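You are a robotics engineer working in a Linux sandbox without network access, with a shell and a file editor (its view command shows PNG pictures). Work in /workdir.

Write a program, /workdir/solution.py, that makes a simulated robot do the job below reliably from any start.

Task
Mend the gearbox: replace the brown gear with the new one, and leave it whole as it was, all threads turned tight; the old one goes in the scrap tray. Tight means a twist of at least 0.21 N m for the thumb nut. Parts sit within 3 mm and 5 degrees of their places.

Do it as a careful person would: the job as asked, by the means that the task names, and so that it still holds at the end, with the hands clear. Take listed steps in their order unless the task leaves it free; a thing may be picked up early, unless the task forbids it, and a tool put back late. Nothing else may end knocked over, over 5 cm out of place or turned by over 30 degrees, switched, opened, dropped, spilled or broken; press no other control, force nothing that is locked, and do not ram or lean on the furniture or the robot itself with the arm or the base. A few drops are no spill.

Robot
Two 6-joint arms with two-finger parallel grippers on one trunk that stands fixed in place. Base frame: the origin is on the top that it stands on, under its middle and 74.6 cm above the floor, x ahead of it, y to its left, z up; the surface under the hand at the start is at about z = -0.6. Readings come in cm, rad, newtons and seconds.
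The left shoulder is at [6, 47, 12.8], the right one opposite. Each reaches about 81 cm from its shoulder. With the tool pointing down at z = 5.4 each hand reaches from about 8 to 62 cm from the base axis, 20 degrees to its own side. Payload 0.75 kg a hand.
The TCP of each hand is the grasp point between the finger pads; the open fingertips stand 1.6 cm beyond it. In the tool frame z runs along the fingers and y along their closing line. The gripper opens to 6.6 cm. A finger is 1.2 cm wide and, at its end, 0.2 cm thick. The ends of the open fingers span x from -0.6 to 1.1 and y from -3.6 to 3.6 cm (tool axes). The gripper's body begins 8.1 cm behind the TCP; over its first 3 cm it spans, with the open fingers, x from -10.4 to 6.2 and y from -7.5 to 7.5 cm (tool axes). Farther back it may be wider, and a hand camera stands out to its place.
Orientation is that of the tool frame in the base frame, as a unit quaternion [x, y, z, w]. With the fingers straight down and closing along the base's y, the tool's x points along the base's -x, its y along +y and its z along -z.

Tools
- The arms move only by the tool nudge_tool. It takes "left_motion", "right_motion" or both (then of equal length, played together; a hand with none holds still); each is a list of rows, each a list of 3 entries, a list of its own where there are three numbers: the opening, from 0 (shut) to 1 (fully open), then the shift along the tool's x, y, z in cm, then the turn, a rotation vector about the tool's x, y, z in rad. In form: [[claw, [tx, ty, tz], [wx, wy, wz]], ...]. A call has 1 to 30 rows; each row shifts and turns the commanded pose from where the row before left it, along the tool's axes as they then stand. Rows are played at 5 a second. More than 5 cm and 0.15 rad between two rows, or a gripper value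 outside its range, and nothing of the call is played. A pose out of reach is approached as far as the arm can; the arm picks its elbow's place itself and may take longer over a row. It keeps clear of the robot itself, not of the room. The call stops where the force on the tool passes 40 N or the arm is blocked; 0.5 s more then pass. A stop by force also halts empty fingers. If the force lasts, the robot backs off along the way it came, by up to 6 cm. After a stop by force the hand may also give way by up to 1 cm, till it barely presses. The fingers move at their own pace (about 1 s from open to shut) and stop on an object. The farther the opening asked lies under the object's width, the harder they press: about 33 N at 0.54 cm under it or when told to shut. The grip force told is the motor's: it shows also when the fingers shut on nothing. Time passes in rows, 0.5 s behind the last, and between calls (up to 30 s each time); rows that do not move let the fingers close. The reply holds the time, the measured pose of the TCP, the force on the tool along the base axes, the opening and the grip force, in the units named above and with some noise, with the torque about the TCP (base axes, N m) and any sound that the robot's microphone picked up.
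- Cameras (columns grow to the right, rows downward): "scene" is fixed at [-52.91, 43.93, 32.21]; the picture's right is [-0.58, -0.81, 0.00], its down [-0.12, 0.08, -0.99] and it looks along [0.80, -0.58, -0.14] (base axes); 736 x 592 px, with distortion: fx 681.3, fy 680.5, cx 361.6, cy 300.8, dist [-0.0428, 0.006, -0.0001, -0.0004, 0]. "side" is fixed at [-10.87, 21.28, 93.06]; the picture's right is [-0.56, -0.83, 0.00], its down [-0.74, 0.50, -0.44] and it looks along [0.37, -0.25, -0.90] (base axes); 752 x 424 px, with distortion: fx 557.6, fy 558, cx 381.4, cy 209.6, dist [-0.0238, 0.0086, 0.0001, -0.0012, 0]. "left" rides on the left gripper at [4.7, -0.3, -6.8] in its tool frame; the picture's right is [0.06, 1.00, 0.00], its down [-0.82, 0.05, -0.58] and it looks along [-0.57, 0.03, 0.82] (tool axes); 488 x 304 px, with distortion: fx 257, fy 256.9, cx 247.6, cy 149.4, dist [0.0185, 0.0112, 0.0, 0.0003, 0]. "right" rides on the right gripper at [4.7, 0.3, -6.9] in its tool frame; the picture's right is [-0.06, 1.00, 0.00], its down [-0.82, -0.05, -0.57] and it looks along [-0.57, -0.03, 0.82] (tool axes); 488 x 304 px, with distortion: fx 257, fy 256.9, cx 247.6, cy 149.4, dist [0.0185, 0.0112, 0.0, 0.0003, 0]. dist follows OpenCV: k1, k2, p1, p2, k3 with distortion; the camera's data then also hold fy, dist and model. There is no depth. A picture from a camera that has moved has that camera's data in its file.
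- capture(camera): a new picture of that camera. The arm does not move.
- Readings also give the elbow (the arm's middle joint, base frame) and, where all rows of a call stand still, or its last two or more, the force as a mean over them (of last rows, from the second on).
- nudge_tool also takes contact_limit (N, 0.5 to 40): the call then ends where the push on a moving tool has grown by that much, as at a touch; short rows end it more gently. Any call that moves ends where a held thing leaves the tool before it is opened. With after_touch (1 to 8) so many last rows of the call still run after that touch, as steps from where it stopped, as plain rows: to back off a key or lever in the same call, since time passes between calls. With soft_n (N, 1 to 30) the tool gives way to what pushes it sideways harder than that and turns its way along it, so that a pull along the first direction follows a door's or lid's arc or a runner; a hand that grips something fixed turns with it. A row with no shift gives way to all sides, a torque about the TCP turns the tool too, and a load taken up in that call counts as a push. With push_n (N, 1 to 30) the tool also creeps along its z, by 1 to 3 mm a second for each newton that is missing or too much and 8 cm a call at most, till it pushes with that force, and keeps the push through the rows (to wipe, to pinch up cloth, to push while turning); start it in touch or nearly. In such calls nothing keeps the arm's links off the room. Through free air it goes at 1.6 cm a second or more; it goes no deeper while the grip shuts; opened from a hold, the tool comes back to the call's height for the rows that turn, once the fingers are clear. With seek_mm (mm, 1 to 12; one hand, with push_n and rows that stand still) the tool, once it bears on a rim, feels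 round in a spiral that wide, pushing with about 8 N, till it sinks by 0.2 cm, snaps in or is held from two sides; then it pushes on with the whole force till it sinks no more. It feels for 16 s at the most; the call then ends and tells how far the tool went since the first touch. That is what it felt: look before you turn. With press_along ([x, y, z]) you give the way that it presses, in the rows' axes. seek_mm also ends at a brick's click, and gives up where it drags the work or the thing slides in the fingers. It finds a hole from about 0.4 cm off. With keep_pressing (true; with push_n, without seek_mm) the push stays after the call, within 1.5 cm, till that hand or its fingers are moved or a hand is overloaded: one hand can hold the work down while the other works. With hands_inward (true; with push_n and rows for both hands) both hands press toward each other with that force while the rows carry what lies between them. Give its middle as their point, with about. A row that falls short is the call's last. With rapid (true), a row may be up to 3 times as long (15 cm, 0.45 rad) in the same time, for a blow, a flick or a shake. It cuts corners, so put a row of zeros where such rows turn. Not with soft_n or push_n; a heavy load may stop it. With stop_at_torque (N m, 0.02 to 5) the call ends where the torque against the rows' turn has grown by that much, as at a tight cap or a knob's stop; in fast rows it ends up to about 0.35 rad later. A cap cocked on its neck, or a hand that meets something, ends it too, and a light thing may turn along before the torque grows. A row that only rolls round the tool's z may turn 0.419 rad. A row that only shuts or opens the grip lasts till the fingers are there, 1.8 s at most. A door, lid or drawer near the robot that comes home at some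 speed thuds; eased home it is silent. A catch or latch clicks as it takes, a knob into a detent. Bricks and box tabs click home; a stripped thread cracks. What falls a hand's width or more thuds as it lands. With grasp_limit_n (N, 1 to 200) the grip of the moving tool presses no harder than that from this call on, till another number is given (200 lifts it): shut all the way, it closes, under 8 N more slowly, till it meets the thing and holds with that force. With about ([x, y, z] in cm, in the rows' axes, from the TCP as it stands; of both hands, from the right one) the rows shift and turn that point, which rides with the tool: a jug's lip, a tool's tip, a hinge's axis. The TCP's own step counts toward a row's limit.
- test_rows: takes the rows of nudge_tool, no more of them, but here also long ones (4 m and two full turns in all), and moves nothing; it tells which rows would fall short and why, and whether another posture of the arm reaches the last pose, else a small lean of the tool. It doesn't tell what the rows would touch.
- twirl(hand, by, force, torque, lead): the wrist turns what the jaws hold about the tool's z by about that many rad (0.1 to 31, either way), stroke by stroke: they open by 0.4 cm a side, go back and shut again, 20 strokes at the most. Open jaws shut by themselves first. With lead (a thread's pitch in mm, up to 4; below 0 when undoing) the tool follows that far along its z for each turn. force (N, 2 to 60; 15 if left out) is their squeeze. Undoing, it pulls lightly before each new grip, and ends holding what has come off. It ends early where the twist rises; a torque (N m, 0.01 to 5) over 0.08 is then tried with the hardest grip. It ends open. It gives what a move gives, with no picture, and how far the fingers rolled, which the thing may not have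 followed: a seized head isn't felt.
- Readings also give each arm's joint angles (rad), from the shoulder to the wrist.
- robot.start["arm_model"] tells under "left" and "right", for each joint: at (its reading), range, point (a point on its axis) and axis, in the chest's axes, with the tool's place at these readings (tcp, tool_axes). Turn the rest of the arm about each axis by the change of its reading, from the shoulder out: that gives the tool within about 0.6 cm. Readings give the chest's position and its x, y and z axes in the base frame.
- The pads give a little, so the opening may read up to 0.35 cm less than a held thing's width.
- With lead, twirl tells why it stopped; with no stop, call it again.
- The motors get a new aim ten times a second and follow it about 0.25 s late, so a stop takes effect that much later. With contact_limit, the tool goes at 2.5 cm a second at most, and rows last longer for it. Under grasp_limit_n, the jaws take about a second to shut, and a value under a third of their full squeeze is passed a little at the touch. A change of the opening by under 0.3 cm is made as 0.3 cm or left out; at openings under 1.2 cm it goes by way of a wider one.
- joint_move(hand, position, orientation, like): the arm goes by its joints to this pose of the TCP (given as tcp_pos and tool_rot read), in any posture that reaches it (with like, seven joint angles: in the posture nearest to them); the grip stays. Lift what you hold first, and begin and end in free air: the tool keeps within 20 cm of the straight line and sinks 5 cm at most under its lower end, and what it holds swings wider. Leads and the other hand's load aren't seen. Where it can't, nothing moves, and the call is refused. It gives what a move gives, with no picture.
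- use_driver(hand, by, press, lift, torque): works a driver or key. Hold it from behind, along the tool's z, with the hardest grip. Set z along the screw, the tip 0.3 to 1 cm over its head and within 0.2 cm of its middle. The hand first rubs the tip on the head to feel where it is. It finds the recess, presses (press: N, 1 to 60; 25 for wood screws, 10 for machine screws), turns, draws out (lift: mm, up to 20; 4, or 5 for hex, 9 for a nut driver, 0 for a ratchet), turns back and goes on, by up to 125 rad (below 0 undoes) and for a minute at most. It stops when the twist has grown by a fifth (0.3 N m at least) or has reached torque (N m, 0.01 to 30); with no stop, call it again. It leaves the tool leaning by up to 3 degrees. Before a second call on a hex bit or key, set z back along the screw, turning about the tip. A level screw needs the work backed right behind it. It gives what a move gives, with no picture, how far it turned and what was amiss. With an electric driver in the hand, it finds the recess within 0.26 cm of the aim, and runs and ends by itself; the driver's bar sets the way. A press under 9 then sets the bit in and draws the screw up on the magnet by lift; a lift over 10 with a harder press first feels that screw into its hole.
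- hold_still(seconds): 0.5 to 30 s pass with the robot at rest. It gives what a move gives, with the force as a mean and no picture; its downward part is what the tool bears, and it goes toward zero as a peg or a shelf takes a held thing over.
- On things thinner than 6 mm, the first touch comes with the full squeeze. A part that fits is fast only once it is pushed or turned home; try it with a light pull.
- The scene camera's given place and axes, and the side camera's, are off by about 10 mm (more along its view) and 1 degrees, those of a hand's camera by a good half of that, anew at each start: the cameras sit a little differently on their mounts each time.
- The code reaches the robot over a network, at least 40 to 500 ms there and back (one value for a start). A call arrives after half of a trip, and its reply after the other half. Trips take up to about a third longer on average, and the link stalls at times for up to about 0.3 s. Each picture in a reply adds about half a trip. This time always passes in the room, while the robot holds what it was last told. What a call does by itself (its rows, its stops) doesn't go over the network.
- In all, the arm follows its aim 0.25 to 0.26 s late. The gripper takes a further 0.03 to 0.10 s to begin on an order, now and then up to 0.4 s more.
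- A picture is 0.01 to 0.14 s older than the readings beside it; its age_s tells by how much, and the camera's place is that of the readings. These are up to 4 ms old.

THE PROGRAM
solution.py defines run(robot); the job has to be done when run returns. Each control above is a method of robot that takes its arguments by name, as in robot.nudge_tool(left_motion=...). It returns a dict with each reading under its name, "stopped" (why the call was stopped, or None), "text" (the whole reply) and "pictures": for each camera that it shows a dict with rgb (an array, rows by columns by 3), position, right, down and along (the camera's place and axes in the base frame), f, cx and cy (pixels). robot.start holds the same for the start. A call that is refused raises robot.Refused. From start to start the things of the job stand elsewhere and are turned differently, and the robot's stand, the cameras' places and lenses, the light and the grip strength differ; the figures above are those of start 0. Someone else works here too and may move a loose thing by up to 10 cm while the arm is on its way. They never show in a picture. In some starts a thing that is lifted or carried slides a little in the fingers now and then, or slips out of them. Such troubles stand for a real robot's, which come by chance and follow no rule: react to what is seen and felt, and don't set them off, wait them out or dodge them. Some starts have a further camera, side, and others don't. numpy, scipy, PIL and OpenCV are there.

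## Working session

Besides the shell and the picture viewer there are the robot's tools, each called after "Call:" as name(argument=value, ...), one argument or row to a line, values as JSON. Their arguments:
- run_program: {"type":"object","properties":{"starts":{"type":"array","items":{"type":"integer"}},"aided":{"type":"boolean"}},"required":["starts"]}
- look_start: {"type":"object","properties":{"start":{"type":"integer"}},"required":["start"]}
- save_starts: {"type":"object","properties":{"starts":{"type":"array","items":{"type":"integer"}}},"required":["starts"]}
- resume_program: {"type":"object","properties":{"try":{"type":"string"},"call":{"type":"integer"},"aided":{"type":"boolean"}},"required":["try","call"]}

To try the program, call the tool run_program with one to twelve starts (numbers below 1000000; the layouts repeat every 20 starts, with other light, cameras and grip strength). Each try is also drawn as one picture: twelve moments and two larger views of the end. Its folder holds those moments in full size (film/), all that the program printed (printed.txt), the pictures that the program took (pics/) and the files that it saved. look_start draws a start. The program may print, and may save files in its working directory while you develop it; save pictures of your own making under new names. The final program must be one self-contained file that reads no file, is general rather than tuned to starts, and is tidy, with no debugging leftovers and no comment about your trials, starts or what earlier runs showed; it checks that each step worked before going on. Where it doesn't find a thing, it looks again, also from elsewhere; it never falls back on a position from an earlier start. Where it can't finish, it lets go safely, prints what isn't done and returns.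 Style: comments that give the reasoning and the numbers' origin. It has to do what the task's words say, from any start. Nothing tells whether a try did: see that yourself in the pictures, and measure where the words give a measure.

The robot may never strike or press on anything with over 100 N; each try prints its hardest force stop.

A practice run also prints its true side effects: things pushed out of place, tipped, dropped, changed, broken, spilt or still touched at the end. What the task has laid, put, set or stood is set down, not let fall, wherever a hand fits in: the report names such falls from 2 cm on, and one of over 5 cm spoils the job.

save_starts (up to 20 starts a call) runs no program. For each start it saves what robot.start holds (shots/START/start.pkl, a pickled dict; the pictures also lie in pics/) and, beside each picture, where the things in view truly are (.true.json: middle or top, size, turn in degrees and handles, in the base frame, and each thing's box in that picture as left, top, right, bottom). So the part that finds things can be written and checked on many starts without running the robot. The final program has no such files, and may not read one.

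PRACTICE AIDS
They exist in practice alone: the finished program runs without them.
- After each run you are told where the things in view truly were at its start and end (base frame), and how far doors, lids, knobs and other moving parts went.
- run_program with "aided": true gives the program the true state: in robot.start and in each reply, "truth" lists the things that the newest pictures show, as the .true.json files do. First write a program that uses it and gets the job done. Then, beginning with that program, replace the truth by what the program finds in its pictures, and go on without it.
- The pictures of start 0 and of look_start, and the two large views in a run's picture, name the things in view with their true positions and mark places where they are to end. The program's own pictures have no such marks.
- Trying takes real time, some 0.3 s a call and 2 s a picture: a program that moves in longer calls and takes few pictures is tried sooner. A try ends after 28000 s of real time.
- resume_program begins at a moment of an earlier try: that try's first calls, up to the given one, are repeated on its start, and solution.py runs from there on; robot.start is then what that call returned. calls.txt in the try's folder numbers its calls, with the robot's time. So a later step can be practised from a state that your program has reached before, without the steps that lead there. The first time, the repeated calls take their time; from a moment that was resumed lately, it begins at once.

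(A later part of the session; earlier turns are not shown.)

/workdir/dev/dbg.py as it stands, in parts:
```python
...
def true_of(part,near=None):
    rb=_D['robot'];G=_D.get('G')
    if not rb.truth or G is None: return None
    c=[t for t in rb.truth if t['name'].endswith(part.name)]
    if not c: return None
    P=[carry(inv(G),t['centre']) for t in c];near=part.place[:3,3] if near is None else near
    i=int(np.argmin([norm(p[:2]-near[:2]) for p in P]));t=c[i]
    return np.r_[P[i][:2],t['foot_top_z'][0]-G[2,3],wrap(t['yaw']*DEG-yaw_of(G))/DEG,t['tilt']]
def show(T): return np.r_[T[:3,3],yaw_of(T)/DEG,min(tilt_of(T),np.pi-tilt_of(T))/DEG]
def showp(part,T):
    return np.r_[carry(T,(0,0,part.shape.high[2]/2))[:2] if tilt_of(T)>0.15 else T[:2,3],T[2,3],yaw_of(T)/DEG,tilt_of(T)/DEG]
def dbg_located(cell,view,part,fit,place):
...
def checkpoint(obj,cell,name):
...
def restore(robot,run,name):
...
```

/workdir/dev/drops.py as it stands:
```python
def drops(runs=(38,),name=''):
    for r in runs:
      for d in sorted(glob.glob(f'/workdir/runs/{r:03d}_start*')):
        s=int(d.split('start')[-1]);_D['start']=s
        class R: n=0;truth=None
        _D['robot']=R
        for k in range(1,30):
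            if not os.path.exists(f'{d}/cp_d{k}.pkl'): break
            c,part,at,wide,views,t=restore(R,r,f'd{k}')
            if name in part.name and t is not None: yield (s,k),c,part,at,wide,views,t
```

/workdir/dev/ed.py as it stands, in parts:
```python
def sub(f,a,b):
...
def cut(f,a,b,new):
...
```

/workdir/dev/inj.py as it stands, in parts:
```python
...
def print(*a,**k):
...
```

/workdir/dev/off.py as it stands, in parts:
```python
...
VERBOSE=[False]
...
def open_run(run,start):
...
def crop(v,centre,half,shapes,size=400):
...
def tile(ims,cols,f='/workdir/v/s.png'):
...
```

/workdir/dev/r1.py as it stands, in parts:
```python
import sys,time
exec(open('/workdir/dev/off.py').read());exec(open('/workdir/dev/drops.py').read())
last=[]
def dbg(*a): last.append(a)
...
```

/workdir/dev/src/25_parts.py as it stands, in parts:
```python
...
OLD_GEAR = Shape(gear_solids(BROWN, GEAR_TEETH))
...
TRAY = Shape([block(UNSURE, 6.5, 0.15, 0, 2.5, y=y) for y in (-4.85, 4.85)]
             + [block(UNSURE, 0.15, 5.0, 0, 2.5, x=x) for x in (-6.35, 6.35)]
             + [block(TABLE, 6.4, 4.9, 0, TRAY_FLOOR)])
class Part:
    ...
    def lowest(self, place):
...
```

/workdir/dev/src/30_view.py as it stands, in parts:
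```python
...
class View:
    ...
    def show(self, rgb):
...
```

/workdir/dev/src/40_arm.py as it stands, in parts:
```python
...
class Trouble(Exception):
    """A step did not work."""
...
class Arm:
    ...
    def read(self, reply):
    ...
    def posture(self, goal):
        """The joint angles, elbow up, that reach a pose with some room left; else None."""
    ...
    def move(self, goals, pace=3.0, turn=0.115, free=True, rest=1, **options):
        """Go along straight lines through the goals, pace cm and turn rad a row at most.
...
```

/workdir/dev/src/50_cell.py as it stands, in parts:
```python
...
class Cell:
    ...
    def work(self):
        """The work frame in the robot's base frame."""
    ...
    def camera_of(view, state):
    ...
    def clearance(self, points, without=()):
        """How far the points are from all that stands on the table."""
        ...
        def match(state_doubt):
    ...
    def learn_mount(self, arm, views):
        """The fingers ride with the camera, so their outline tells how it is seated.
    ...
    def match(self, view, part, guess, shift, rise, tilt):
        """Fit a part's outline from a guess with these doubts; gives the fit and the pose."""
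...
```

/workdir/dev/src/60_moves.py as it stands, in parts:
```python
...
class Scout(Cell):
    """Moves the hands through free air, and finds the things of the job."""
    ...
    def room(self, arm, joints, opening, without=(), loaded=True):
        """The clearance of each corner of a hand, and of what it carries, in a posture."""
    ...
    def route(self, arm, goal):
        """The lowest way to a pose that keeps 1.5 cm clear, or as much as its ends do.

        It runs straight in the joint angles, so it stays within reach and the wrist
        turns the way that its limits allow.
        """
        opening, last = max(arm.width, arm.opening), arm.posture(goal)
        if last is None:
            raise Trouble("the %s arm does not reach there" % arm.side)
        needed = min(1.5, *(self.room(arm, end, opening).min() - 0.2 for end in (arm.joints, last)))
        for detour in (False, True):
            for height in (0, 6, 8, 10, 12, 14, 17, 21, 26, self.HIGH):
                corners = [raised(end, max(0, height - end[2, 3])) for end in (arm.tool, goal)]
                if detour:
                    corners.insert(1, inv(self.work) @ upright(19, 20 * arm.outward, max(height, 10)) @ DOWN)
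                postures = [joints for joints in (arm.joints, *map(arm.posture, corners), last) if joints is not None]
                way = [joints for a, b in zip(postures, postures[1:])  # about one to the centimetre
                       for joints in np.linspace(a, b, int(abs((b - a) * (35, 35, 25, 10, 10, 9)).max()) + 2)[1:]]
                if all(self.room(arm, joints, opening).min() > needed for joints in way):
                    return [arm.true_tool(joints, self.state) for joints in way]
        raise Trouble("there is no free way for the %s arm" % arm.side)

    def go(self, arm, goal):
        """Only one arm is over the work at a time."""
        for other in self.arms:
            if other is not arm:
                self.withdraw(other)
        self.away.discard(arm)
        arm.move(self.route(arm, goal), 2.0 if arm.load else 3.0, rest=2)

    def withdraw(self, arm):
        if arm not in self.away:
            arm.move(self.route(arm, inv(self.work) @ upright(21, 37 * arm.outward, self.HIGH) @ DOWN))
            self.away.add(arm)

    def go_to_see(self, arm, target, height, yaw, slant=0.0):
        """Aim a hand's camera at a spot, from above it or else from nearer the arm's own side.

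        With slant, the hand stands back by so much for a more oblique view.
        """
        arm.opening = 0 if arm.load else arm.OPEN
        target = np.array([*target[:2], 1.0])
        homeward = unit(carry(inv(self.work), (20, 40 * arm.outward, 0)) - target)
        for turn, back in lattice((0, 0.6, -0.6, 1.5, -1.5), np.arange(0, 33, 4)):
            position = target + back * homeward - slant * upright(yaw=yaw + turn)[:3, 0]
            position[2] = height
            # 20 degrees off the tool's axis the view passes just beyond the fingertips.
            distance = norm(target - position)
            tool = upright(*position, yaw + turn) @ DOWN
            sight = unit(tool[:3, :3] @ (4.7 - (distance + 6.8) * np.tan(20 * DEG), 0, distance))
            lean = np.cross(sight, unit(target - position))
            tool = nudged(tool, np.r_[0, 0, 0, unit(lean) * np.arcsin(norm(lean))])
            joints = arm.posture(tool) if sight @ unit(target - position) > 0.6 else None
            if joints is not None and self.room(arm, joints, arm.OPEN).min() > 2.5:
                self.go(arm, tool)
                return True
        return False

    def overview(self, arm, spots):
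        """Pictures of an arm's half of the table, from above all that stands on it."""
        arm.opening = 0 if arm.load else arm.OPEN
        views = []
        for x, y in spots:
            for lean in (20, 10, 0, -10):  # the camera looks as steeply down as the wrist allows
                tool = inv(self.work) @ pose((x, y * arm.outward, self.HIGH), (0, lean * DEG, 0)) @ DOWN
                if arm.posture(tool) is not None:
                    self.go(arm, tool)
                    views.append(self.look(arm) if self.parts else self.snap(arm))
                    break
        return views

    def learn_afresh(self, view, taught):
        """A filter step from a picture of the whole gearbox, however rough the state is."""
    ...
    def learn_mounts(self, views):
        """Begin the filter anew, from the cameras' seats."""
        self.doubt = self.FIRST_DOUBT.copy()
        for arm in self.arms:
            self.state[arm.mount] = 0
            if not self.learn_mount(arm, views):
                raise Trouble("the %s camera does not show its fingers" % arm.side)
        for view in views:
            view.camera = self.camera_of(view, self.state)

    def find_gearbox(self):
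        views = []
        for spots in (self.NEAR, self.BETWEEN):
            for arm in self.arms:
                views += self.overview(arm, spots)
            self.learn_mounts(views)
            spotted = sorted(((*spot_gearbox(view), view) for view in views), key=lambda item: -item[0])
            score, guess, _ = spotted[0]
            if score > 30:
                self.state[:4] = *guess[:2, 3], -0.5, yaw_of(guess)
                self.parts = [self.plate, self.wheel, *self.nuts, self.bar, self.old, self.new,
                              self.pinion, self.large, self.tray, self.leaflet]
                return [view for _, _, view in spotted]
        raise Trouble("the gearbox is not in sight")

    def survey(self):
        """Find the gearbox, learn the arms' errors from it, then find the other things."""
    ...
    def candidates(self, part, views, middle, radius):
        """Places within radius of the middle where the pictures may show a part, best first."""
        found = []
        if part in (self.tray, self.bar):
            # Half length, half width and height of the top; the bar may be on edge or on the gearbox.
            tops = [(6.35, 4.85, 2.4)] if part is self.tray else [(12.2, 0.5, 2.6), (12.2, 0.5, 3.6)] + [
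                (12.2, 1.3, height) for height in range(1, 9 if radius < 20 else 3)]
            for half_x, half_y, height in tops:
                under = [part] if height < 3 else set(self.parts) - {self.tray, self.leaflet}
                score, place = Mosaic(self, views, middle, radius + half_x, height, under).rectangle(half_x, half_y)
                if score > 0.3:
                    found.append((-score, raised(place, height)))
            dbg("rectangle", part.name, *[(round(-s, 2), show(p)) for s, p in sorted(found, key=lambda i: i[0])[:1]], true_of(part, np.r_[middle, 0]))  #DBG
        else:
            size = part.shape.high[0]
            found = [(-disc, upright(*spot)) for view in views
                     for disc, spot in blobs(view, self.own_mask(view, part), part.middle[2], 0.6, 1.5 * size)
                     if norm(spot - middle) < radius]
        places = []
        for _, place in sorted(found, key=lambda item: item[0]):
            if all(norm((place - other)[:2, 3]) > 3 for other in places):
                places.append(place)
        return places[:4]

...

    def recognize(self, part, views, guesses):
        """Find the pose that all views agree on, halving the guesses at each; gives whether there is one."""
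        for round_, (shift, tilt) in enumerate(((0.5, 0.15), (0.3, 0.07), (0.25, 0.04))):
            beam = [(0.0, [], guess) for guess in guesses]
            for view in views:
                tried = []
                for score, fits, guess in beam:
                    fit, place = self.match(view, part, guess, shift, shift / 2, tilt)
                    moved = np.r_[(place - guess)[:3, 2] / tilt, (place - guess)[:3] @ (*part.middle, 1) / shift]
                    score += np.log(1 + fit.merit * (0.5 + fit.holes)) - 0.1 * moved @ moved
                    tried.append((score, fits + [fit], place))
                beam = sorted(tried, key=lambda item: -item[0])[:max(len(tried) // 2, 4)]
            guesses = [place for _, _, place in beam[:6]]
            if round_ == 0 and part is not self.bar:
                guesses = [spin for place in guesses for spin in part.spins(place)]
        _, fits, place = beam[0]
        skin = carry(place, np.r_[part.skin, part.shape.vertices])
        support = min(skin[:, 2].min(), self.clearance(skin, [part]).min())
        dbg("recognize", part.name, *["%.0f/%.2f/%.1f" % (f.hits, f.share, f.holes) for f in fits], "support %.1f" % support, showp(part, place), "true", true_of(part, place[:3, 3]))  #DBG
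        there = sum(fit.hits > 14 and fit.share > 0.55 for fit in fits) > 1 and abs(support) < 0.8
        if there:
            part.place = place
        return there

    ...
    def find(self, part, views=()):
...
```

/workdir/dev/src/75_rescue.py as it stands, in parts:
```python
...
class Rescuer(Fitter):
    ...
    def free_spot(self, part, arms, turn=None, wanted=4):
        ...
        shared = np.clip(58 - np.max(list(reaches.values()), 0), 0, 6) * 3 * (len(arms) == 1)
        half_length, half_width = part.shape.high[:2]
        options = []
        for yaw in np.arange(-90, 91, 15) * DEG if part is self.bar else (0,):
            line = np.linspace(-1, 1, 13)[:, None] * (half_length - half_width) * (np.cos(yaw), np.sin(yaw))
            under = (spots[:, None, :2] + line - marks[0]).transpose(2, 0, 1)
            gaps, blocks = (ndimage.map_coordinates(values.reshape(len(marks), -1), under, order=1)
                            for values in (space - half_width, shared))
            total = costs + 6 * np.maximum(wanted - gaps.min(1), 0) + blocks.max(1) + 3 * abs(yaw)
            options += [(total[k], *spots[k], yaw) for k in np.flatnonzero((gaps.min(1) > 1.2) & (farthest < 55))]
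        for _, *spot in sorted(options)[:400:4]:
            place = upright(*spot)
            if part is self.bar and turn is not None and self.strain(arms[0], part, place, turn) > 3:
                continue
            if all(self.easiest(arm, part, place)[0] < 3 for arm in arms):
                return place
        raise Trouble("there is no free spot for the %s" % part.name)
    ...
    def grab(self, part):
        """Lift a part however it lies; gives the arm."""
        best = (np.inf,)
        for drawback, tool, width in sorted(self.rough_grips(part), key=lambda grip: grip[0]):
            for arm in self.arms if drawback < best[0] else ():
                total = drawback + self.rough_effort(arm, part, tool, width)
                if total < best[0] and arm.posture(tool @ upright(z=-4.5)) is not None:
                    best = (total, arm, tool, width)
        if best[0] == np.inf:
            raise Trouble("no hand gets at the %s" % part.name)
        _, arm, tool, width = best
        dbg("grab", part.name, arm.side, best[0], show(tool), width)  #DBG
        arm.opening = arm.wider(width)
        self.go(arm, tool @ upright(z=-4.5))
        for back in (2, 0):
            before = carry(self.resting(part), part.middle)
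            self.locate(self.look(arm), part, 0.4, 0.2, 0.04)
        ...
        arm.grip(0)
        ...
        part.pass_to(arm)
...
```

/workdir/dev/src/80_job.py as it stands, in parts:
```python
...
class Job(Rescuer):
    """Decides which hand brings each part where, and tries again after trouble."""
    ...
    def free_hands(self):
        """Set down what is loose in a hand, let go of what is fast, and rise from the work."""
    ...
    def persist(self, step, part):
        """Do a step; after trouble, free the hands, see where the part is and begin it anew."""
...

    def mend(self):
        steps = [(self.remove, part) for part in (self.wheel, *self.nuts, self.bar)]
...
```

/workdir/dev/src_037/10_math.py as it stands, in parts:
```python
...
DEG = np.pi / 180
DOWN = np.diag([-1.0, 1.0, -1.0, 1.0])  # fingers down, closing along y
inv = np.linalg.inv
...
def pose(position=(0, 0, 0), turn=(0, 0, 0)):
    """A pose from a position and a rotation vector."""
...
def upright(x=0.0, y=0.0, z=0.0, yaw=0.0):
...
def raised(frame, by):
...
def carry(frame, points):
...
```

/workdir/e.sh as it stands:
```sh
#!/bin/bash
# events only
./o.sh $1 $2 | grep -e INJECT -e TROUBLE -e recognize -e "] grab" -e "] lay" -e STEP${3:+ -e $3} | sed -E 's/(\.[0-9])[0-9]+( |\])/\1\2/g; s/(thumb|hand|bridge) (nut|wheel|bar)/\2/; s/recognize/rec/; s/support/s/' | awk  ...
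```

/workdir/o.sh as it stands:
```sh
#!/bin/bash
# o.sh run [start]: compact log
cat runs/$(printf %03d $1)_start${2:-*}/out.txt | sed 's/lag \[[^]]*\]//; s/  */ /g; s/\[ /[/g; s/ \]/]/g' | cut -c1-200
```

```bash
cd /workdir/dev; cat > t1.py <<'E'
exec(open('/workdir/dev/off.py').read())
rb=open_run(40,20);c=restore(rb,40,'t412');VERBOSE[0]=False
got=[]
class Stop(Exception):pass
def rec(self,part,views,guesses):
    got.append((part,views,guesses));raise Stop
_rec=Scout.recognize;Scout.recognize=rec
try: c.free_hands();c.find(c.old)
except Stop: pass
part,views,guesses=got[0]
print(show(c.tray.place),true_of(c.tray),show(guesses[0]))
T=upright(23.29,3.69,.38,58.35*DEG)
tile([crop(v,T[:3,3],9,[(TRAY,c.tray.place),(OLD_GEAR,T)]) for v in views],3)
for v in views:
    f,p=c.match(v,part,T,.3,.15,.04);print(f.hits,f.share,show(p))
E
OMP_NUM_THREADS=1 python3 t1.py
```

```text
[23.25  4.71  2.4  12.5   0.  ] [  22.92    4.41   -0.02 -168.65    0.  ] [23.35  3.47 -0.45 -0.    0.  ]
0.0 0.0 [23.29  3.69  0.38 58.35  0.  ]
0.0 0.0 [23.29  3.69  0.38 58.35  0.  ]
0.0 0.0 [23.29  3.69  0.38 58.35  0.  ]
```

```bash
cd /workdir/dev; cat ed.py; python3 - <<'E'
from ed import *
sub('60_moves.py',"found.append((-score, raised(place, height)))","found.append((-score, raised(place, height * (part is self.bar))))")
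E
cd ..; ./e.sh 40 20 | head -40;  ./e.sh 40 24 | head -40
```

```text
def sub(f,a,b):
    p='/workdir/dev/src/'+f;s=open(p).read();assert s.count(a)==1,(f,a,s.count(a));open(p,'w').write(s.replace(a,b))
def cut(f,a,b,new):
    p='/workdir/dev/src/'+f;s=open(p).read();i=s.index(a);j=s.index(b,i) if b else len(s);open(p,'w').write(s[:i]+new+s[j:])
[39] rec new gear 94/0.91/1.0 81/0.77/1.0 76/0.74/1.0 s -0.3 [23.7 -11.8 -0.2 -62.8 0.9] true [23.3 -11.9 -0.0 171.3 0.]
[172] STEP remove nut
[273] INJECT nut [15.3 8.9 7.3 -122.5 0.4]
[273] TROUBLE the nut slipped out of the fingers [0.6 7.5 -0.0 52.3 180.]
[286] rec nut 51/1.00/1.0 43/0.79/1.0 41/0.80/1.0 s -0.1 [0.5 7.5 1.5 111.3 179.0] true [0.6 7.5 -0.0 52.3 180.]
[286] grab nut right 2.5 [1.0 7.8 1.9 -148.6 49.] 2.954
[297] lay nut 21.8 [34. 22. 1.6 133.8 95.6] tool [34.0 20.8 2.1 -88.9 34.8]
[315] rec nut 49/0.97/1.0 31/0.79/1.0 31/0.75/1.0 s -0.3 [33.6 22.0 1.1 87.4 88.6] true [33.6 22.1 -0.6 177.3 90.]
[315] grab nut right 3.2 [33.6 23.0 2.2 87.8 28.] 2.893
[315] TROUBLE there is no free way for the right arm [33.6 22.1 -0.6 177.3 90.]
[326] rec nut 45/0.87/1.0 33/0.85/1.0 33/0.79/1.0 s -0.1 [33.4 22.0 1.4 87.1 89.1] true [33.6 22.1 -0.6 177.3 90.]
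[326] grab nut right 3.2 [33.5 22.9 2.3 87.2 21.] 2.959
[335] lay nut 5.6 [34. 22. 0.3 -148.4 21.8] tool [34.4 22.4 2.2 -138.8 49.0]
[352] rec nut 51/0.95/1.0 44/0.82/1.0 45/0.80/1.0 s -0.1 [34.7 22.4 -0.1 136.3 1.7] true [34.8 22.4 -0.0 17.3 0.]
[371] STEP scrap brown gear
[412] INJECT brown gear [23.8 3.9 13.9 76.6 8.6]
[412] TROUBLE the brown gear slipped out of the fingers [23.2 3.6 0.3 58.3 0.]
[425] rec brown gear 4/0.30/1.0 8/0.46/1.0 10/0.54/1.0 s -0.8 [23.8 3.7 1.8 157.3 150.7] true [23.2 3.6 0.3 58.3 0.]
[432] rec brown gear 9/0.57/1.0 2/0.25/1.0 4/0.33/1.0 s -0.8 [23.1 3.5 1.8 95.2 152.0] true [23.2 3.6 0.3 58.3 0.]
[457] rec brown gear 2/0.12/1.0 5/0.30/1.0 8/0.37/1.0 s -2.3 [23.3 3.2 0.4 -94.5 89.5] true [23.2 3.6 0.3 58.3 0.]
[482] rec brown gear 13/0.44/1.0 1/0.10/1.0 3/0.28/1.0 s -0.7 [23.0 3.3 1.9 91.3 149.2] true [23.2 3.6 0.3 58.3 0.]
[488] rec brown gear 0/0.00/1.0 0/0.00/1.0 s -2.0 [-34.1 -45.5 0.7 120. 90.] true [23.2 3.6 0.3 58.3 0.]
[490] TROUBLE there is no free way for the right arm [23.2 3.6 0.3 58.3 0.]
[501] rec brown gear 4/0.30/1.0 5/0.60/1.0 0/0.00/1.0 s -0.9 [23.6 4.1 1.6 145.5 150.2] true [23.2 3.6 0.3 58.3 0.]
[508] rec brown gear 6/0.49/1.0 1/0.20/1.0 4/0.31/1.0 s -0.8 [23.0 3.1 1.8 80.3 154.3] true [23.2 3.6 0.3 58.3 0.]
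[533] rec brown gear 13/0.58/1.0 1/0.11/1.0 4/0.21/1.0 s -0.8 [23.2 3.4 1.8 89.8 149.6] true [23.2 3.6 0.3 58.3 0.]
[558] rec brown gear 3/0.52/1.0 2/0.55/1.0 3/0.43/1.0 s -2.1 [23.9 3.9 0.1 -61.7 57.7] true [23.2 3.6 0.3 58.3 0.]
[566] rec brown gear 2/0.03/1.0 2/0.07/1.0 0/0.00/1.0 s -0.9 [-5.3 -0.5 2.1 96.5 117.4] true [23.2 3.6 0.3 58.3 0.]
[586] rec brown gear 4/0.33/1.0 2/0.25/1.0 6/0.56/1.0 s -0.9 [23.1 3.5 1.7 24.7 150.6] true [23.2 3.6 0.3 58.3 0.]
[594] rec brown gear 1/0.02/1.0 1/0.01/1.0 0/0.00/1.0 s -0.5 [-5. 0.5 0.2 58.8 4.6] true [23.2 3.6 0.3 58.3 0.]
[594] TROUBLE the brown gear is not in sight [23.2 3.6 0.3 58.3 0.]
[606] rec brown gear 5/0.49/1.0 2/0.19/1.0 3/0.25/1.0 s -0.8 [23.6 3.5 1.8 98.3 151.5] true [23.2 3.6 0.3 58.3 0.]
[613] rec brown gear 0/0.00/1.0 1/0.33/1.0 4/0.66/1.0 s -0.6 [22.9 3.4 1.9 88.8 159.6] true [23.2 3.6 0.3 58.3 0.]
[638] rec brown gear 1/1.00/1.0 1/1.00/1.0 0/0.00/1.0 s -2.4 [23.6 3.3 -0.0 -57.8 57.5] true [23.2 3.6 0.3 58.3 0.]
[646] rec brown gear 0/0.00/1.0 1/0.01/1.0 0/0.01/1.0 s -0.2 [-4.8 0.0 -0. 37.0 0.9] true [23.2 3.6 0.3 58.3 0.]
[670] rec brown gear 3/0.50/1.0 2/0.29/1.0 3/0.23/1.0 s -2.1 [23.3 3.5 0.2 -85.9 61.4] true [23.2 3.6 0.3 58.3 0.]
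[670] TROUBLE there is no free way for the right arm [23.2 3.6 0.3 58.3 0.]
[681] rec brown gear 1/0.13/1.0 3/0.75/1.0 2/0.27/1.0 s -2.1 [23.5 4.1 0.1 -60.9 57.3] true [23.2 3.6 0.3 58.3 0.]
[688] rec brown gear 3/0.22/1.0 8/0.61/1.0 0/0.00/1.0 s -0.9 [23.6 3.9 1.7 -172.1 152.5] true [23.2 3.6 0.3 58.3 0.]
[713] rec brown gear 8/0.45/1.0 2/0.29/1.0 3/0.28/1.0 s -0.8 [23.5 3.6 1.7 94.5 152.2] true [23.2 3.6 0.3 58.3 0.]
[40] rec new gear 85/0.85/1.0 73/0.73/1.0 70/0.66/1.0 s -1.4 [14.2 -18.5 1.0 88.4 178.3] true [14.1 -18.3 -0.0 124.5 0.]
[65] rec new gear 81/0.86/1.0 78/0.82/1.0 72/0.75/1.0 s -0.2 [14.1 -18.5 -0.1 -1.6 1.0] true [14.1 -18.3 -0.0 124.5 0.]
[305] STEP remove bar
[318] INJECT bar [-12.9 -16.8 2.3 -30.3 0.8]
[318] TROUBLE the bar slipped out of the fingers [-12.8 -16.8 -0.0 -30.4 0.]
[329] rec bar 273/1.00/1.0 296/1.00/1.0 219/0.99/0.9 s 0.1 [-12.9 -16.8 0.0 -30.8 0.2] true [-12.8 -16.8 -0.0 -30.4 0.]
[329] STEP scrap brown gear
[371] INJECT brown gear [30.0 0.4 14.2 156.8 12.7]
[371] TROUBLE the brown gear slipped out of the fingers [29.8 0.4 0.3 149.5 0.]
[384] rec brown gear 1/1.00/1.0 0/0.00/1.0 0/0.00/1.0 s -2.4 [30.0 -0.0 -0.0 -120.9 58.7] true [29.8 0.4 0.3 149.5 0.]
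[391] rec brown gear 6/0.73/1.0 0/0.00/1.0 3/0.32/1.0 s -1.0 [30.2 -0.0 1.6 60.1 149.0] true [29.8 0.4 0.3 149.5 0.]
[416] rec brown gear 0/0.00/1.0 2/0.97/1.0 0/0.00/1.0 s -1.0 [30.2 0.4 1.6 155.9 152.4] true [29.8 0.4 0.3 149.5 0.]
[424] rec brown gear 1/0.03/1.0 1/0.03/1.0 0/0.00/1.0 s -0.2 [-5.3 -0.2 0.1 -54.2 2.1] true [29.8 0.4 0.3 149.5 0.]
[448] rec brown gear 2/1.00/1.0 1/1.00/1.0 0/0.00/1.0 s -1.0 [30.0 0.5 1.6 155.1 153.0] true [29.8 0.4 0.3 149.5 0.]
[449] TROUBLE there is no free way for the left arm [29.8 0.4 0.3 149.5 0.]
[461] rec brown gear 7/0.55/1.0 3/0.23/1.0 0/0.03/1.0 s -0.8 [29.7 -0.2 1.7 120.4 150.3] true [29.8 0.4 0.3 149.5 0.]
[468] rec brown gear 1/0.48/1.0 0/0.00/1.0 2/0.67/1.0 s -2.3 [30.3 -0.2 0.0 -117.8 60.3] true [29.8 0.4 0.3 149.5 0.]
[493] rec brown gear 3/0.46/1.0 3/0.75/1.0 1/0.15/1.0 s -2.2 [29.9 0.4 0.1 -28.4 58.6] true [29.8 0.4 0.3 149.5 0.]
[501] rec brown gear 1/0.02/1.0 5/0.09/1.0 2/0.06/1.0 s -0.3 [-5.2 -0.4 0.1 -85.2 2.0] true [29.8 0.4 0.3 149.5 0.]
[525] rec brown gear 14/0.34/1.0 10/0.26/1.0 1/0.04/1.0 s -1.3 [30.8 -0.0 1.6 -116.5 114.1] true [29.8 0.4 0.3 149.5 0.]
[526] TROUBLE there is no free way for the left arm [29.8 0.4 0.3 149.5 0.]
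[538] rec brown gear 3/0.65/1.0 0/0.00/1.0 1/0.33/1.0 s -2.2 [30.3 -0.0 0.1 -120.5 60.0] true [29.8 0.4 0.3 149.5 0.]
[545] rec brown gear 2/0.93/1.0 0/0.22/1.0 0/0.00/1.0 s -1.0 [29.9 0.2 1.6 126.9 153.9] true [29.8 0.4 0.3 149.5 0.]
[570] rec brown gear 3/0.76/1.0 2/0.67/1.0 0/0.00/1.0 s -2.2 [30.0 0.8 0.0 -37.6 58.7] true [29.8 0.4 0.3 149.5 0.]
[578] rec brown gear 1/0.02/1.0 0/0.01/1.0 4/0.14/1.0 s -1.1 [-5.1 0.5 1.2 -139.2 58.5] true [29.8 0.4 0.3 149.5 0.]
[602] rec brown gear 15/0.39/1.0 10/0.26/1.0 3/0.12/1.0 s -1.4 [30.7 -0.3 1.5 47.4 106.7] true [29.8 0.4 0.3 149.5 0.]
[603] TROUBLE there is no free way for the left arm [29.8 0.4 0.3 149.5 0.]
[615] rec brown gear 1/0.42/1.0 4/1.00/1.0 0/0.00/1.0 s -0.9 [30.2 0.6 1.6 145.6 152.5] true [29.8 0.4 0.3 149.5 0.]
[622] rec brown gear 1/0.33/1.0 2/1.00/1.0 0/0.00/1.0 s -2.3 [29.9 0.7 0.0 -28.0 58.1] true [29.8 0.4 0.3 149.5 0.]
[647] rec brown gear 2/0.49/1.0 0/0.00/1.0 2/0.22/1.0 s -2.1 [30.4 0.2 0.2 -123.6 60.9] true [29.8 0.4 0.3 149.5 0.]
[655] rec brown gear 2/0.07/1.0 1/0.02/1.0 2/0.06/1.0 s -0.9 [-5.8 -0.1 0.3 -53.8 27.8] true [29.8 0.4 0.3 149.5 0.]
[679] rec brown gear 16/0.45/1.0 12/0.29/1.0 1/0.05/1.0 s -1.6 [30.4 -0.1 1.2 44.0 104.9] true [29.8 0.4 0.3 149.5 0.]
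[680] TROUBLE there is no free way for the left arm [29.8 0.4 0.3 149.5 0.]
[692] rec brown gear 4/0.72/1.0 2/0.33/1.0 0/0.00/1.0 s -2.2 [30.0 -0.0 0.1 -56.5 59.6] true [29.8 0.4 0.3 149.5 0.]
[699] rec brown gear 12/0.64/1.0 2/0.15/1.0 0/0.00/1.0 s -0.7 [29.4 -0.4 1.8 118.6 151.4] true [29.8 0.4 0.3 149.5 0.]
[724] rec brown gear 7/0.74/1.0 0/0.00/1.0 3/0.30/1.0 s -1.0 [30.1 -0.2 1.6 57.9 148.0] true [29.8 0.4 0.3 149.5 0.]
[732] rec brown gear 2/0.05/1.0 1/0.03/1.0 7/0.28/1.0 s -1.2 [-5.5 0.1 1.5 91.1 92.8] true [29.8 0.4 0.3 149.5 0.]
[756] rec brown gear 2/0.96/1.0 0/0.00/1.0 0/0.00/1.0 s -2.3 [30.0 0.2 -0.0 -153.9 57.0] true [29.8 0.4 0.3 149.5 0.]
[757] TROUBLE there is no free way for the left arm [29.8 0.4 0.3 149.5 0.]
[769] rec brown gear 2/0.17/1.0 9/0.55/1.0 2/0.28/1.0 s -0.7 [30.6 1.1 1.8 156.9 151.4] true [29.8 0.4 0.3 149.5 0.]
```

```bash
cd /workdir/dev; cat > t2.py <<'E'
exec(open('/workdir/dev/off.py').read())
for s,n in((20,490),(24,449),(20,315)):
    rb=open_run(40,s);c=restore(rb,40,f't{n}')
    for a in c.arms: print(s,n,a.side,show(c.work@a.tool),a.joints,'room %.1f'%c.room(a,a.joints,6.6).min(),a in c.away,a.berth)
    print('leaflet',show(c.work@c.leaflet.place))
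E
OMP_NUM_THREADS=1 python3 t2.py; grep -n -e "^48[6-9]" -e "^49[01]" ../runs/040_start20/calls.txt | cut -c1-100
```

```text
20 490 left [20.8  37.18 30.41 -0.01  1.21] [ 0.61 -0.55  1.82 -0.04  1.86  0.55] room 8.5 True 0.8
20 490 right [ 20.67 -37.45  30.98  -0.75   1.54] [ 0.56 -0.56  1.81  0.02  1.92  0.61] room 12.6 False 0.8
leaflet [ 39.83   9.64  -0.13 -74.83   0.  ]
24 449 left [20.88 37.35 30.39  0.15  1.83] [ 0.54 -0.55  1.83  0.02  1.93  0.56] room 11.8 False 0.8
24 449 right [ 20.66 -37.34  31.2   -0.23   1.21] [ 0.6  -0.57  1.81 -0.    1.9   0.65] room 12.7 True 0.8
leaflet [ 52.4    4.7   -0.25 -78.07   0.  ]
20 315 left [20.79 37.35 31.09  0.16  1.42] [ 0.59 -0.57  1.82 -0.04  1.85  0.53] room 8.6 True 0.8
20 315 right [  44.38  -19.19   13.21 -107.78   10.98] [ 0.69  0.4   1.35 -0.18  1.38  2.65] room 4.9 False 0.8
leaflet [ 39.72   9.39   0.06 -74.95   0.  ]
486:486 1224.9 s nudge_tool
487:487 1228.3 s nudge_tool
488:488 1228.5 s capture
489:489 1239.0 s nudge_tool
490:490 1241.8 s nudge_tool
491:491 1245.8 s nudge_tool
```

```bash
cd /workdir/dev; cat > t2.py <<'E'
exec(open('/workdir/dev/off.py').read())
for s,n,k in((20,490,1),(24,449,0)):
    rb=open_run(40,s);c=restore(rb,40,f't{n}');arm=c.arms[k]
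    print(arm.chain.limits.T)
    for x,y in c.NEAR+c.FAR:
        for lean in (20,10,0,-10):
            tool = inv(c.work) @ pose((x, y * arm.outward, c.HIGH), (0, lean * DEG, 0)) @ DOWN
            j=arm.posture(tool)
            if j is not None:
                try: r=len(c.route(arm,tool))
                except Trouble as e: r=e
                print(s,x,y,lean,j,'%.1f'%c.room(arm,j,6.6).min(),r);break
E
OMP_NUM_THREADS=1 python3 t2.py
```

```text
[[-3.05 -1.82  0.03 -3.05 -1.83 -3.05]
 [ 3.05  1.22  3.11  3.05  2.2   3.05]]
20 20 8 10 [1.14 0.33 0.85 0.18 2.06 1.25] 11.4 34
20 32 14 0 [0.89 0.3  0.89 0.   1.99 0.93] 6.9 33
20 30 28 10 [ 0.6  -0.04  1.36  0.11  2.01  0.67] 5.9 21
20 10 22 20 [ 1.15 -0.25  1.61  0.34  1.95  1.28] 13.1 23
20 42 25 0 [0.54 0.3  0.88 0.   2.   0.58] 6.4 33
20 25 48 10 [-0.05 -0.4   1.7  -0.    2.05 -0.01] 12.8 24
20 -8 22 20 [ 1.83 -0.29  1.65  0.34  1.72  1.93] 9.1 47
20 -24 22 20 [ 2.3  -0.03  1.37  0.26  1.6   2.37] 8.5 64
[[-3.05 -1.82  0.03 -3.05 -1.83 -3.05]
 [ 3.05  1.22  3.11  3.05  2.2   3.05]]
24 20 8 10 [1.15 0.32 0.87 0.17 2.07 1.22] 16.9 33
24 32 14 0 [ 0.9   0.29  0.91 -0.01  2.    0.9 ] 6.5 32
24 30 28 10 [ 0.6  -0.05  1.37  0.1   2.02  0.64] 5.5 20
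24 10 22 20 [ 1.16 -0.26  1.62  0.33  1.96  1.25] 12.8 24
24 42 25 0 [ 0.55  0.3   0.89 -0.01  2.01  0.55] 13.5 32
24 25 48 10 [-0.04 -0.41  1.71 -0.02  2.07 -0.04] 12.7 23
24 -8 22 20 [ 1.84 -0.3   1.66  0.33  1.74  1.9 ] 9.6 48
24 -24 22 20 [ 2.31 -0.04  1.39  0.25  1.61  2.34] 8.9 64
```

```bash
cd /workdir/dev; python3 - <<'E'
from ed import *
f='60_moves.py'
sub(f,'''"""The lowest way to a pose that keeps 1.5 cm clear, or as much as its ends do.
''','''"""The lowest way to a pose that keeps 1.5 cm clear, or as much as its ends do; else None.
''')
sub(f,'''            raise Trouble("the %s arm does not reach there" % arm.side)
''','''            return None
''')
sub(f,'''        raise Trouble("there is no free way for the %s arm" % arm.side)

    def go(''','''        return None

    def travel(self, arm, goal):
        way = self.route(arm, goal)
        if way is None:
            raise Trouble("there is no free way for the %s arm" % arm.side)
        arm.move(way, 2.0 if arm.load else 3.0, rest=2)

    def go(''')
sub(f,"        arm.move(self.route(arm, goal), 2.0 if arm.load else 3.0, rest=2)\n","        self.travel(arm, goal)\n")
sub(f,"arm.move(self.route(arm, inv(self.work) @ upright(21, 37 * arm.outward, self.HIGH) @ DOWN))","self.travel(arm, inv(self.work) @ upright(21, 37 * arm.outward, self.HIGH) @ DOWN)")
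sub(f,"self.room(arm, joints, arm.OPEN).min() > 2.5:","self.room(arm, joints, arm.OPEN).min() > 2.5 and self.route(arm, tool):")
sub(f,"                if arm.posture(tool) is not None:\n                    self.go(arm, tool)","                if self.route(arm, tool):\n                    self.go(arm, tool)")
sub(f,'''    def recognize(self''','''    def support(self, part, place):
        """How far a part would hover at a place, or below zero how deep it would stick in something."""
        skin = carry(place, part.skin)
        return min(part.lowest(place), self.clearance(skin, [part]).min())

    def recognize(self''')
sub(f,'''- 0.1 * moved @ moved
''','''- 0.1 * moved @ moved
                    score -= 0.5 * max(abs(self.support(part, place)) - 0.4, 0)  # a gear's outline fits either way up
''')
sub(f,'''        skin = carry(place, np.r_[part.skin, part.shape.vertices])
        support = min(skin[:, 2].min(), self.clearance(skin, [part]).min())
''','''        support = self.support(part, place)
''')
sub(f,'''        """Begin the filter anew, from the cameras' seats."""
        self.doubt = self.FIRST_DOUBT.copy()
        for arm in self.arms:
            self.state[arm.mount] = 0
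            if not self.learn_mount(arm, views):
                raise Trouble("the %s camera does not show its fingers" % arm.side)
        for view in views:
            view.camera = self.camera_of(view, self.state)
''','''        """Begin the filter anew, from the cameras' seats; gives whether both were seen."""
        self.doubt = self.FIRST_DOUBT.copy()
        for arm in self.arms:
            self.state[arm.mount] = 0
        seen = [self.learn_mount(arm, views) for arm in self.arms]
        for view in views:
            view.camera = self.camera_of(view, self.state)
        return all(seen)
''')
sub(f,'''            self.learn_mounts(views)
            spotted''','''            seated = self.learn_mounts(views)
            spotted''')
sub(f,"            if score > 30:\n                self.state[:4]","            if seated and score > 30:\n                self.state[:4]")
sub(f,'"the gearbox is not in sight"','"the hands\' cameras do not show the gearbox and the fingers"')
sub(f,'''        self.learn_mounts(views)
        for view in views:
            self.learn_afresh(view, taught)
        if min(''','''        seated = self.learn_mounts(views)
        for view in views:
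            self.learn_afresh(view, taught)
        if not seated or min(''')
f='75_rescue.py'
sub(f,"arm.posture(tool @ upright(z=-4.5)) is not None:","self.route(arm, tool @ upright(z=-4.5)):")
sub(f,"6 * np.maximum(wanted - gaps.min(1), 0)","24 * np.maximum(1 - gaps.min(1) / wanted, 0)")
f='80_job.py'
cut(f,"    def mend(self):","",'''    def steps(self):
        """The job in its order: the wheel and the nuts hold the bar, and the bar holds the gears."""
        return ([("take off the", self.remove, part) for part in (self.wheel, *self.nuts, self.bar)]
                + [("scrap the", self.scrap, self.old)]
                + [("fit the", self.refit, part) for part in (self.new, self.bar)]
                + [("screw on a", self.tighten, nut) for nut in self.nuts[::-1]]
                + [("fit the", self.refit, self.wheel)])

    def stand_back(self):
        """Leave nothing in the hands, and take them clear of the work."""
        for _ in range(3):
            try:
                self.free_hands()
                for arm in self.arms:
                    self.withdraw(arm)
                return
            except Trouble as trouble:
                print("the hands are not clear:", trouble)


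def run(robot):
    job = Job(robot)
    steps = job.steps()
    try:
        job.survey()
        while steps:
            checkpoint(job, job, "s%d" % (10 - len(steps)))  #DBG
            dbg("STEP", steps[0][1].__name__, steps[0][2].name)  #DBG
            job.persist(*steps[0][1:])
            del steps[0]
        print("done")
    except Trouble as trouble:
        print("stopped:", trouble)
        print("not done:", ", ".join("%s %s" % (words, part.name) for words, _, part in steps))
    finally:
        job.stand_back()
''')
E
cat >> dbg.py <<'E'
def go_on(robot,run,name,k,again=False):
    """resume at step k; again: from a trouble checkpoint"""
    job=restore(robot,run,name)
    try:
        for i,(_,step,part) in list(enumerate(job.steps()))[k:]:
            if again and i==k:
                def first(p,_s=step,_n=[0]):
                    _n[0]+=1
                    if _n[0]==1: raise Trouble('resumed')
                    return _s(p)
                job.persist(first,part);continue
            checkpoint(job,job,'s%d'%i);dbg('STEP',step.__name__,part.name);job.persist(step,part)
        print('done')
    except Trouble as t: print('stopped',t)
    job.stand_back()
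E
(OMP_NUM_THREADS=1 python3 r1.py nut > /tmp/a; OMP_NUM_THREADS=1 python3 r1.py bar >> /tmp/a) & (OMP_NUM_THREADS=1 python3 r1.py gear > /tmp/b;OMP_NUM_THREADS=1 python3 r1.py wheel >> /tmp/b); wait; cat /tmp/a /tmp/b
```

```text
(20, 5) cands 2.6 1.0 True 26/0.72/1.0 16/0.71/1.0 18/0.62/1.0 support 0.0 err [0.15 0.06] z 1.8 yaw -79/12 tilt 97/96 2s
(24, 6) cands False 12/0.46/1.0 8/0.33/1.0 14/0.56/1.0 support -0.5 err [-0.01  0.1 ] z 0.8 yaw -107/170 tilt 73/90 2s
(27, 4) cands True 54/1.00/1.0 48/0.92/1.0 41/0.82/1.0 support 0.0 err [-0.14  0.01] z 1.8 yaw 170/175 tilt 179/180 2s
(20, 6) cands 2.4 5.1 True 311/0.89/1.0 117/0.49/1.0 294/1.00/1.0 support -0.1 err [1.55 0.4 ] z 1.8 yaw -32/-1 tilt 94/90 8s
(24, 7) cands 9.6 2.5 True 266/1.00/1.0 293/0.99/0.9 278/0.99/1.0 support -0.0 err [ 0.04 -0.01] z 0.0 yaw -2/-1 tilt 0/180 7s
(27, 7) cands 5.6 10.0 4.1 True 65/0.50/0.0 215/0.87/0.5 88/0.85/0.0 support 0.1 err [-0.75 12.08] z 1.2 yaw 5/-0 tilt 28/4 7s
(32, 4) cands 7.1 0.0 10.0 True 251/1.00/1.0 91/0.52/1.0 275/1.00/1.0 support -0.7 err [0.06 0.43] z 1.1 yaw -47/-2 tilt 92/90 7s
(31, 2) cands True 73/0.93/1.0 68/0.85/1.0 65/0.82/1.0 support -0.4 err [ 0.11 -0.19] z 0.7 yaw -103/-103 tilt 57/56 4s
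(32, 1) cands True 80/0.97/1.0 51/0.76/1.0 89/0.93/1.0 support -0.0 err [-0.11 -0.12] z 1.1 yaw 82/81 tilt 57/57 4s
```

```bash
cd /workdir/dev; cat > t3.py <<'E'
exec(open('/workdir/dev/off.py').read());exec(open('/workdir/dev/drops.py').read())
ims=[]
for key,c,part,at,wide,views,t in drops(name='bar'):
    if key not in((27,7),(20,6)): continue
    print(key,t,show(at))
    C=c.candidates(part,[wide],at[:2,3],19);print([show(p) for p in C])
    VERBOSE[0]=True;ok=c.recognize(part,views,c.guesses(part,views,C[0]));VERBOSE[0]=False
    ims+=[crop(v,t[:3],14,[(part.shape,part.place)],330) for v in [wide]+views]
tile(ims,4)
E
OMP_NUM_THREADS=1 python3 t3.py | cut -c1-250
```

```text
(20, 6) [-1.4   6.64 -0.02 -0.65 90.  ] [-1.3   2.05  8.48  0.04  0.49]
[array([ 0.5 ,  5.25,  5.  , -0.  ,  0.  ]), array([  3.6 ,   5.67,   1.  , 167.5 ,   0.  ])]
rectangle bridge bar (np.float32(0.55), array([  1.67,   5.76,   2.6 , 165.  ,   0.  ])) None
recognize bridge bar 311/0.89/1.0 117/0.49/1.0 294/1.00/1.0 support -0.1 [  0.15   7.04   1.82 -31.76  94.12] true None
(27, 7) [ 0.01  0.96  7.58 -0.23  4.  ] [-0.04  1.02  8.4   0.06  0.48]
[array([ 0.71,  6.53,  3.6 , 30.  ,  0.  ]), array([-0.36, 10.91,  2.6 , 10.  ,  0.  ]), array([-0.04, -3.18,  4.  , -0.  ,  0.  ])]
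rectangle bridge bar (np.float32(0.38), array([-1.  , 10.49,  2.6 , 10.  ,  0.  ])) None
recognize bridge bar 64/0.49/0.0 213/0.86/0.5 88/0.85/0.0 support 0.1 [-0.72 13.06  1.15  5.12 28.06] true None
```

View /workdir/v/s.png

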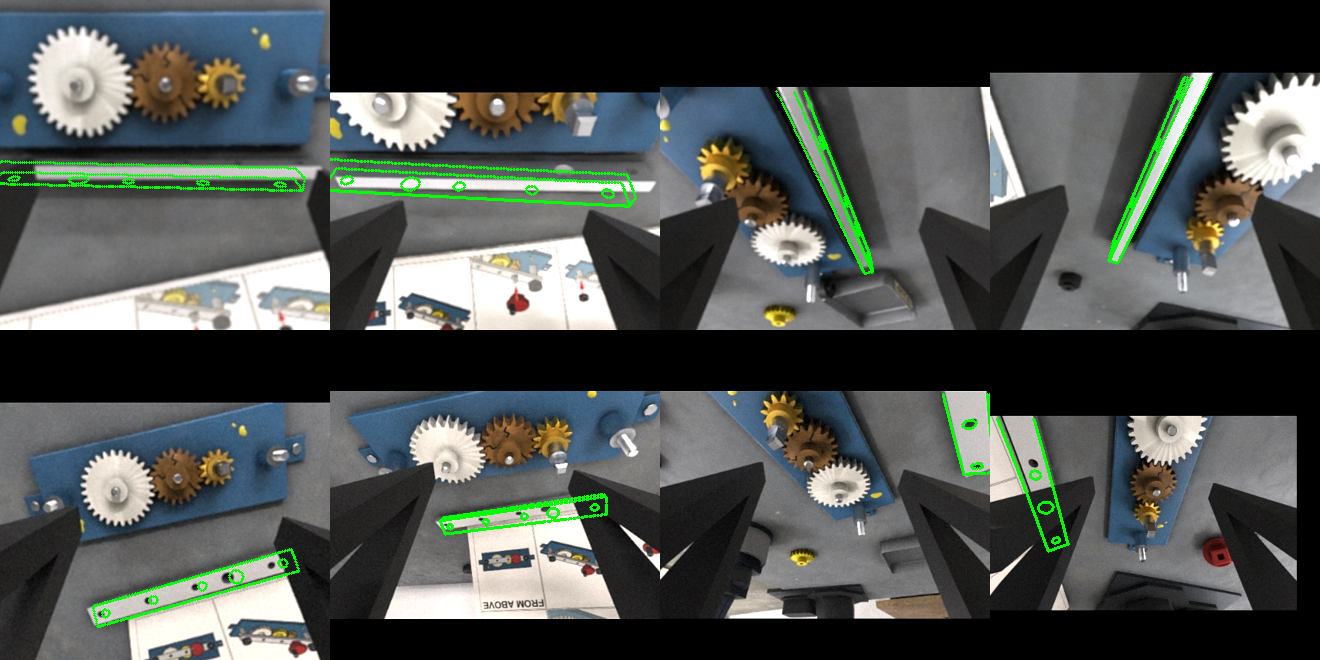

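```bash
cd /workdir/dev; python3 build.py dev inj.py
```

```text
(no output)
```

Call:
run_program(
  starts=[21,22,23,25],
  aided=true,
)

```text
start 21: the program ran to its end; ended at 2660 s after 1065 calls; force stops 0; side effects: none; picture: runs/041_start21/film.png
truly, at the start (base frame, cm): brass pinion middle [10.7, 2.2, 3.1], turned -91.0 degrees; large gear middle [10.5, -7.9, 1.6], turned -91.0 degrees; new gear middle [20.9, -14.7, 0.2], turned -25.0 degrees; bridge bar middle [10.6, -3.3, 3.5], turned -91.0 degrees; hand wheel middle [10.7, 2.2, 6.8], turned -91.0 degrees; thumb nut middle [10.7, 7.5, 4.8], turned -91.0 degrees; thumb nut middle [10.5, -14.1, 4.8], turned -91.0 degrees; brown gear middle [10.6, -1.9, 1.6], turned -91.0 degrees; scrap top [3.2, -27.9, -0.6], turned -173.0 degrees; scrap tray middle [3.2, -27.9, 0.3], turned -173.0 degrees; oil can middle [48.9, -53.8, 8.3], turned -79.0 degrees
truly, at the end (base frame, cm): brass pinion middle [10.7, 2.2, 3.1], turned -92.0 degrees; large gear middle [10.5, -8.0, 1.6], turned -92.0 degrees; new gear middle [10.6, -1.9, 1.6], turned -36.0 degrees; bridge bar middle [10.6, -3.3, 3.5], turned -91.0 degrees; hand wheel middle [10.7, 2.2, 6.8], turned -93.0 degrees; thumb nut middle [10.7, 7.5, 4.8], turned 54.0 degrees; thumb nut middle [10.5, -14.1, 4.8], turned 168.0 degrees; brown gear middle [3.7, -28.6, 0.6], turned -126.0 degrees; scrap top [3.2, -27.9, -0.6], turned -173.0 degrees; scrap tray middle [3.2, -27.9, 0.3], turned -173.0 degrees; oil can middle [48.9, -53.8, 8.3], turned -79.0 degrees; leaflet middle [43.9, 7.6, 12.3], turned -92.0 degrees
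done

start 22: the program ran to its end; ended at 1733 s after 644 calls; force stops 3, the hardest at 46 N; side effects: none; picture: runs/041_start22/film.png
truly, at the start (base frame, cm): brass pinion middle [32.4, 20.0, 3.9], turned -85.0 degrees; large gear middle [33.4, 9.9, 2.5], turned -85.0 degrees; new gear middle [12.8, -6.1, 1.1], turned -29.0 degrees; bridge bar middle [32.9, 14.5, 4.3], turned -85.0 degrees; hand wheel middle [32.4, 20.0, 7.7], turned -85.0 degrees; thumb nut middle [32.0, 25.2, 5.6], turned -85.0 degrees; thumb nut middle [33.9, 3.7, 5.6], turned -85.0 degrees; brown gear middle [32.8, 15.9, 2.5], turned -85.0 degrees; scrap top [44.8, -15.7, 0.3], turned 70.0 degrees; scrap tray middle [44.8, -15.7, 1.1], turned 70.0 degrees; leaflet middle [57.7, 27.6, 13.1], turned -75.0 degrees
truly, at the end (base frame, cm): 
stopped: too much trouble with the bridge bar
not done: take off the bridge bar, scrap the brown gear, fit the new gear, fit the bridge bar, screw on a thumb nut, screw on a thumb nut, fit the hand wheel

start 23: the program ran to its end; ended at 1763 s after 741 calls; force stops 0; side effects: none; picture: runs/041_start23/film.png
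truly, at the start (base frame, cm): brass pinion middle [10.4, 14.8, 3.2], turned -77.0 degrees; large gear middle [12.7, 5.0, 1.8], turned -77.0 degrees; new gear middle [25.9, 9.0, 0.4], turned 76.0 degrees; bridge bar middle [11.7, 9.5, 3.6], turned -77.0 degrees; hand wheel middle [10.4, 14.8, 7.0], turned -77.0 degrees; thumb nut middle [9.2, 20.0, 5.0], turned -77.0 degrees; thumb nut middle [14.2, -1.0, 5.0], turned -77.0 degrees; brown gear middle [11.3, 10.9, 1.8], turned -77.0 degrees; scrap top [14.1, -19.7, -0.4], turned -106.0 degrees; leaflet middle [46.8, 10.9, 12.5], turned -79.0 degrees; scrap tray middle [14.1, -19.7, 0.4], turned -106.0 degrees
truly, at the end (base frame, cm): brass pinion middle [10.4, 14.8, 3.2], turned -77.0 degrees; large gear middle [12.7, 5.0, 1.8], turned -77.0 degrees; new gear middle [11.3, 10.9, 1.8], turned -167.0 degrees; bridge bar middle [11.7, 9.6, 3.6], turned -77.0 degrees; hand wheel middle [10.4, 14.9, 7.0], turned -76.0 degrees; thumb nut middle [9.2, 20.0, 5.0], turned -76.0 degrees; thumb nut middle [14.2, -1.0, 5.0], turned -164.0 degrees; brown gear middle [14.4, -19.9, 0.8], turned 103.0 degrees; scrap top [14.1, -19.7, -0.4], turned -106.0 degrees; scrap tray middle [14.1, -19.7, 0.4], turned -106.0 degrees; leaflet middle [46.8, 10.9, 12.5], turned -79.0 degrees
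done

start 25: the program ran to its end; ended at 2005 s after 835 calls; force stops 0; side effects: none; picture: runs/041_start25/film.png
truly, at the start (base frame, cm): brass pinion middle [22.9, 12.5, 3.7], turned -86.0 degrees; large gear middle [23.6, 2.4, 2.3], turned -86.0 degrees; new gear middle [8.8, 0.9, 0.9], turned -169.0 degrees; bridge bar middle [23.3, 7.0, 4.1], turned -86.0 degrees; hand wheel middle [22.9, 12.4, 7.5], turned -86.0 degrees; thumb nut middle [22.5, 17.7, 5.5], turned -86.0 degrees; thumb nut middle [24.1, -3.8, 5.5], turned -86.0 degrees; brown gear middle [23.2, 8.4, 2.3], turned -86.0 degrees; scrap top [14.4, -18.6, 0.1], turned -16.0 degrees; leaflet middle [43.8, 20.6, 12.9], turned -80.0 degrees; scrap tray middle [14.4, -18.6, 0.9], turned -16.0 degrees
truly, at the end (base frame, cm): brass pinion middle [22.9, 12.4, 3.7], turned -87.0 degrees; large gear middle [23.6, 2.4, 2.3], turned -86.0 degrees; new gear middle [23.2, 8.4, 2.3], turned 129.0 degrees; bridge bar middle [23.3, 6.9, 4.1], turned -86.0 degrees; hand wheel middle [22.9, 12.5, 7.5], turned -86.0 degrees; thumb nut middle [22.5, 17.7, 5.5], turned 129.0 degrees; thumb nut middle [24.1, -3.8, 5.5], turned 165.0 degrees; brown gear middle [14.8, -18.7, 1.3], turned -144.0 degrees; scrap top [14.4, -18.6, 0.1], turned -16.0 degrees; leaflet middle [43.8, 20.6, 12.9], turned -80.0 degrees; scrap tray middle [14.4, -18.6, 0.9], turned -16.0 degrees
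done
```

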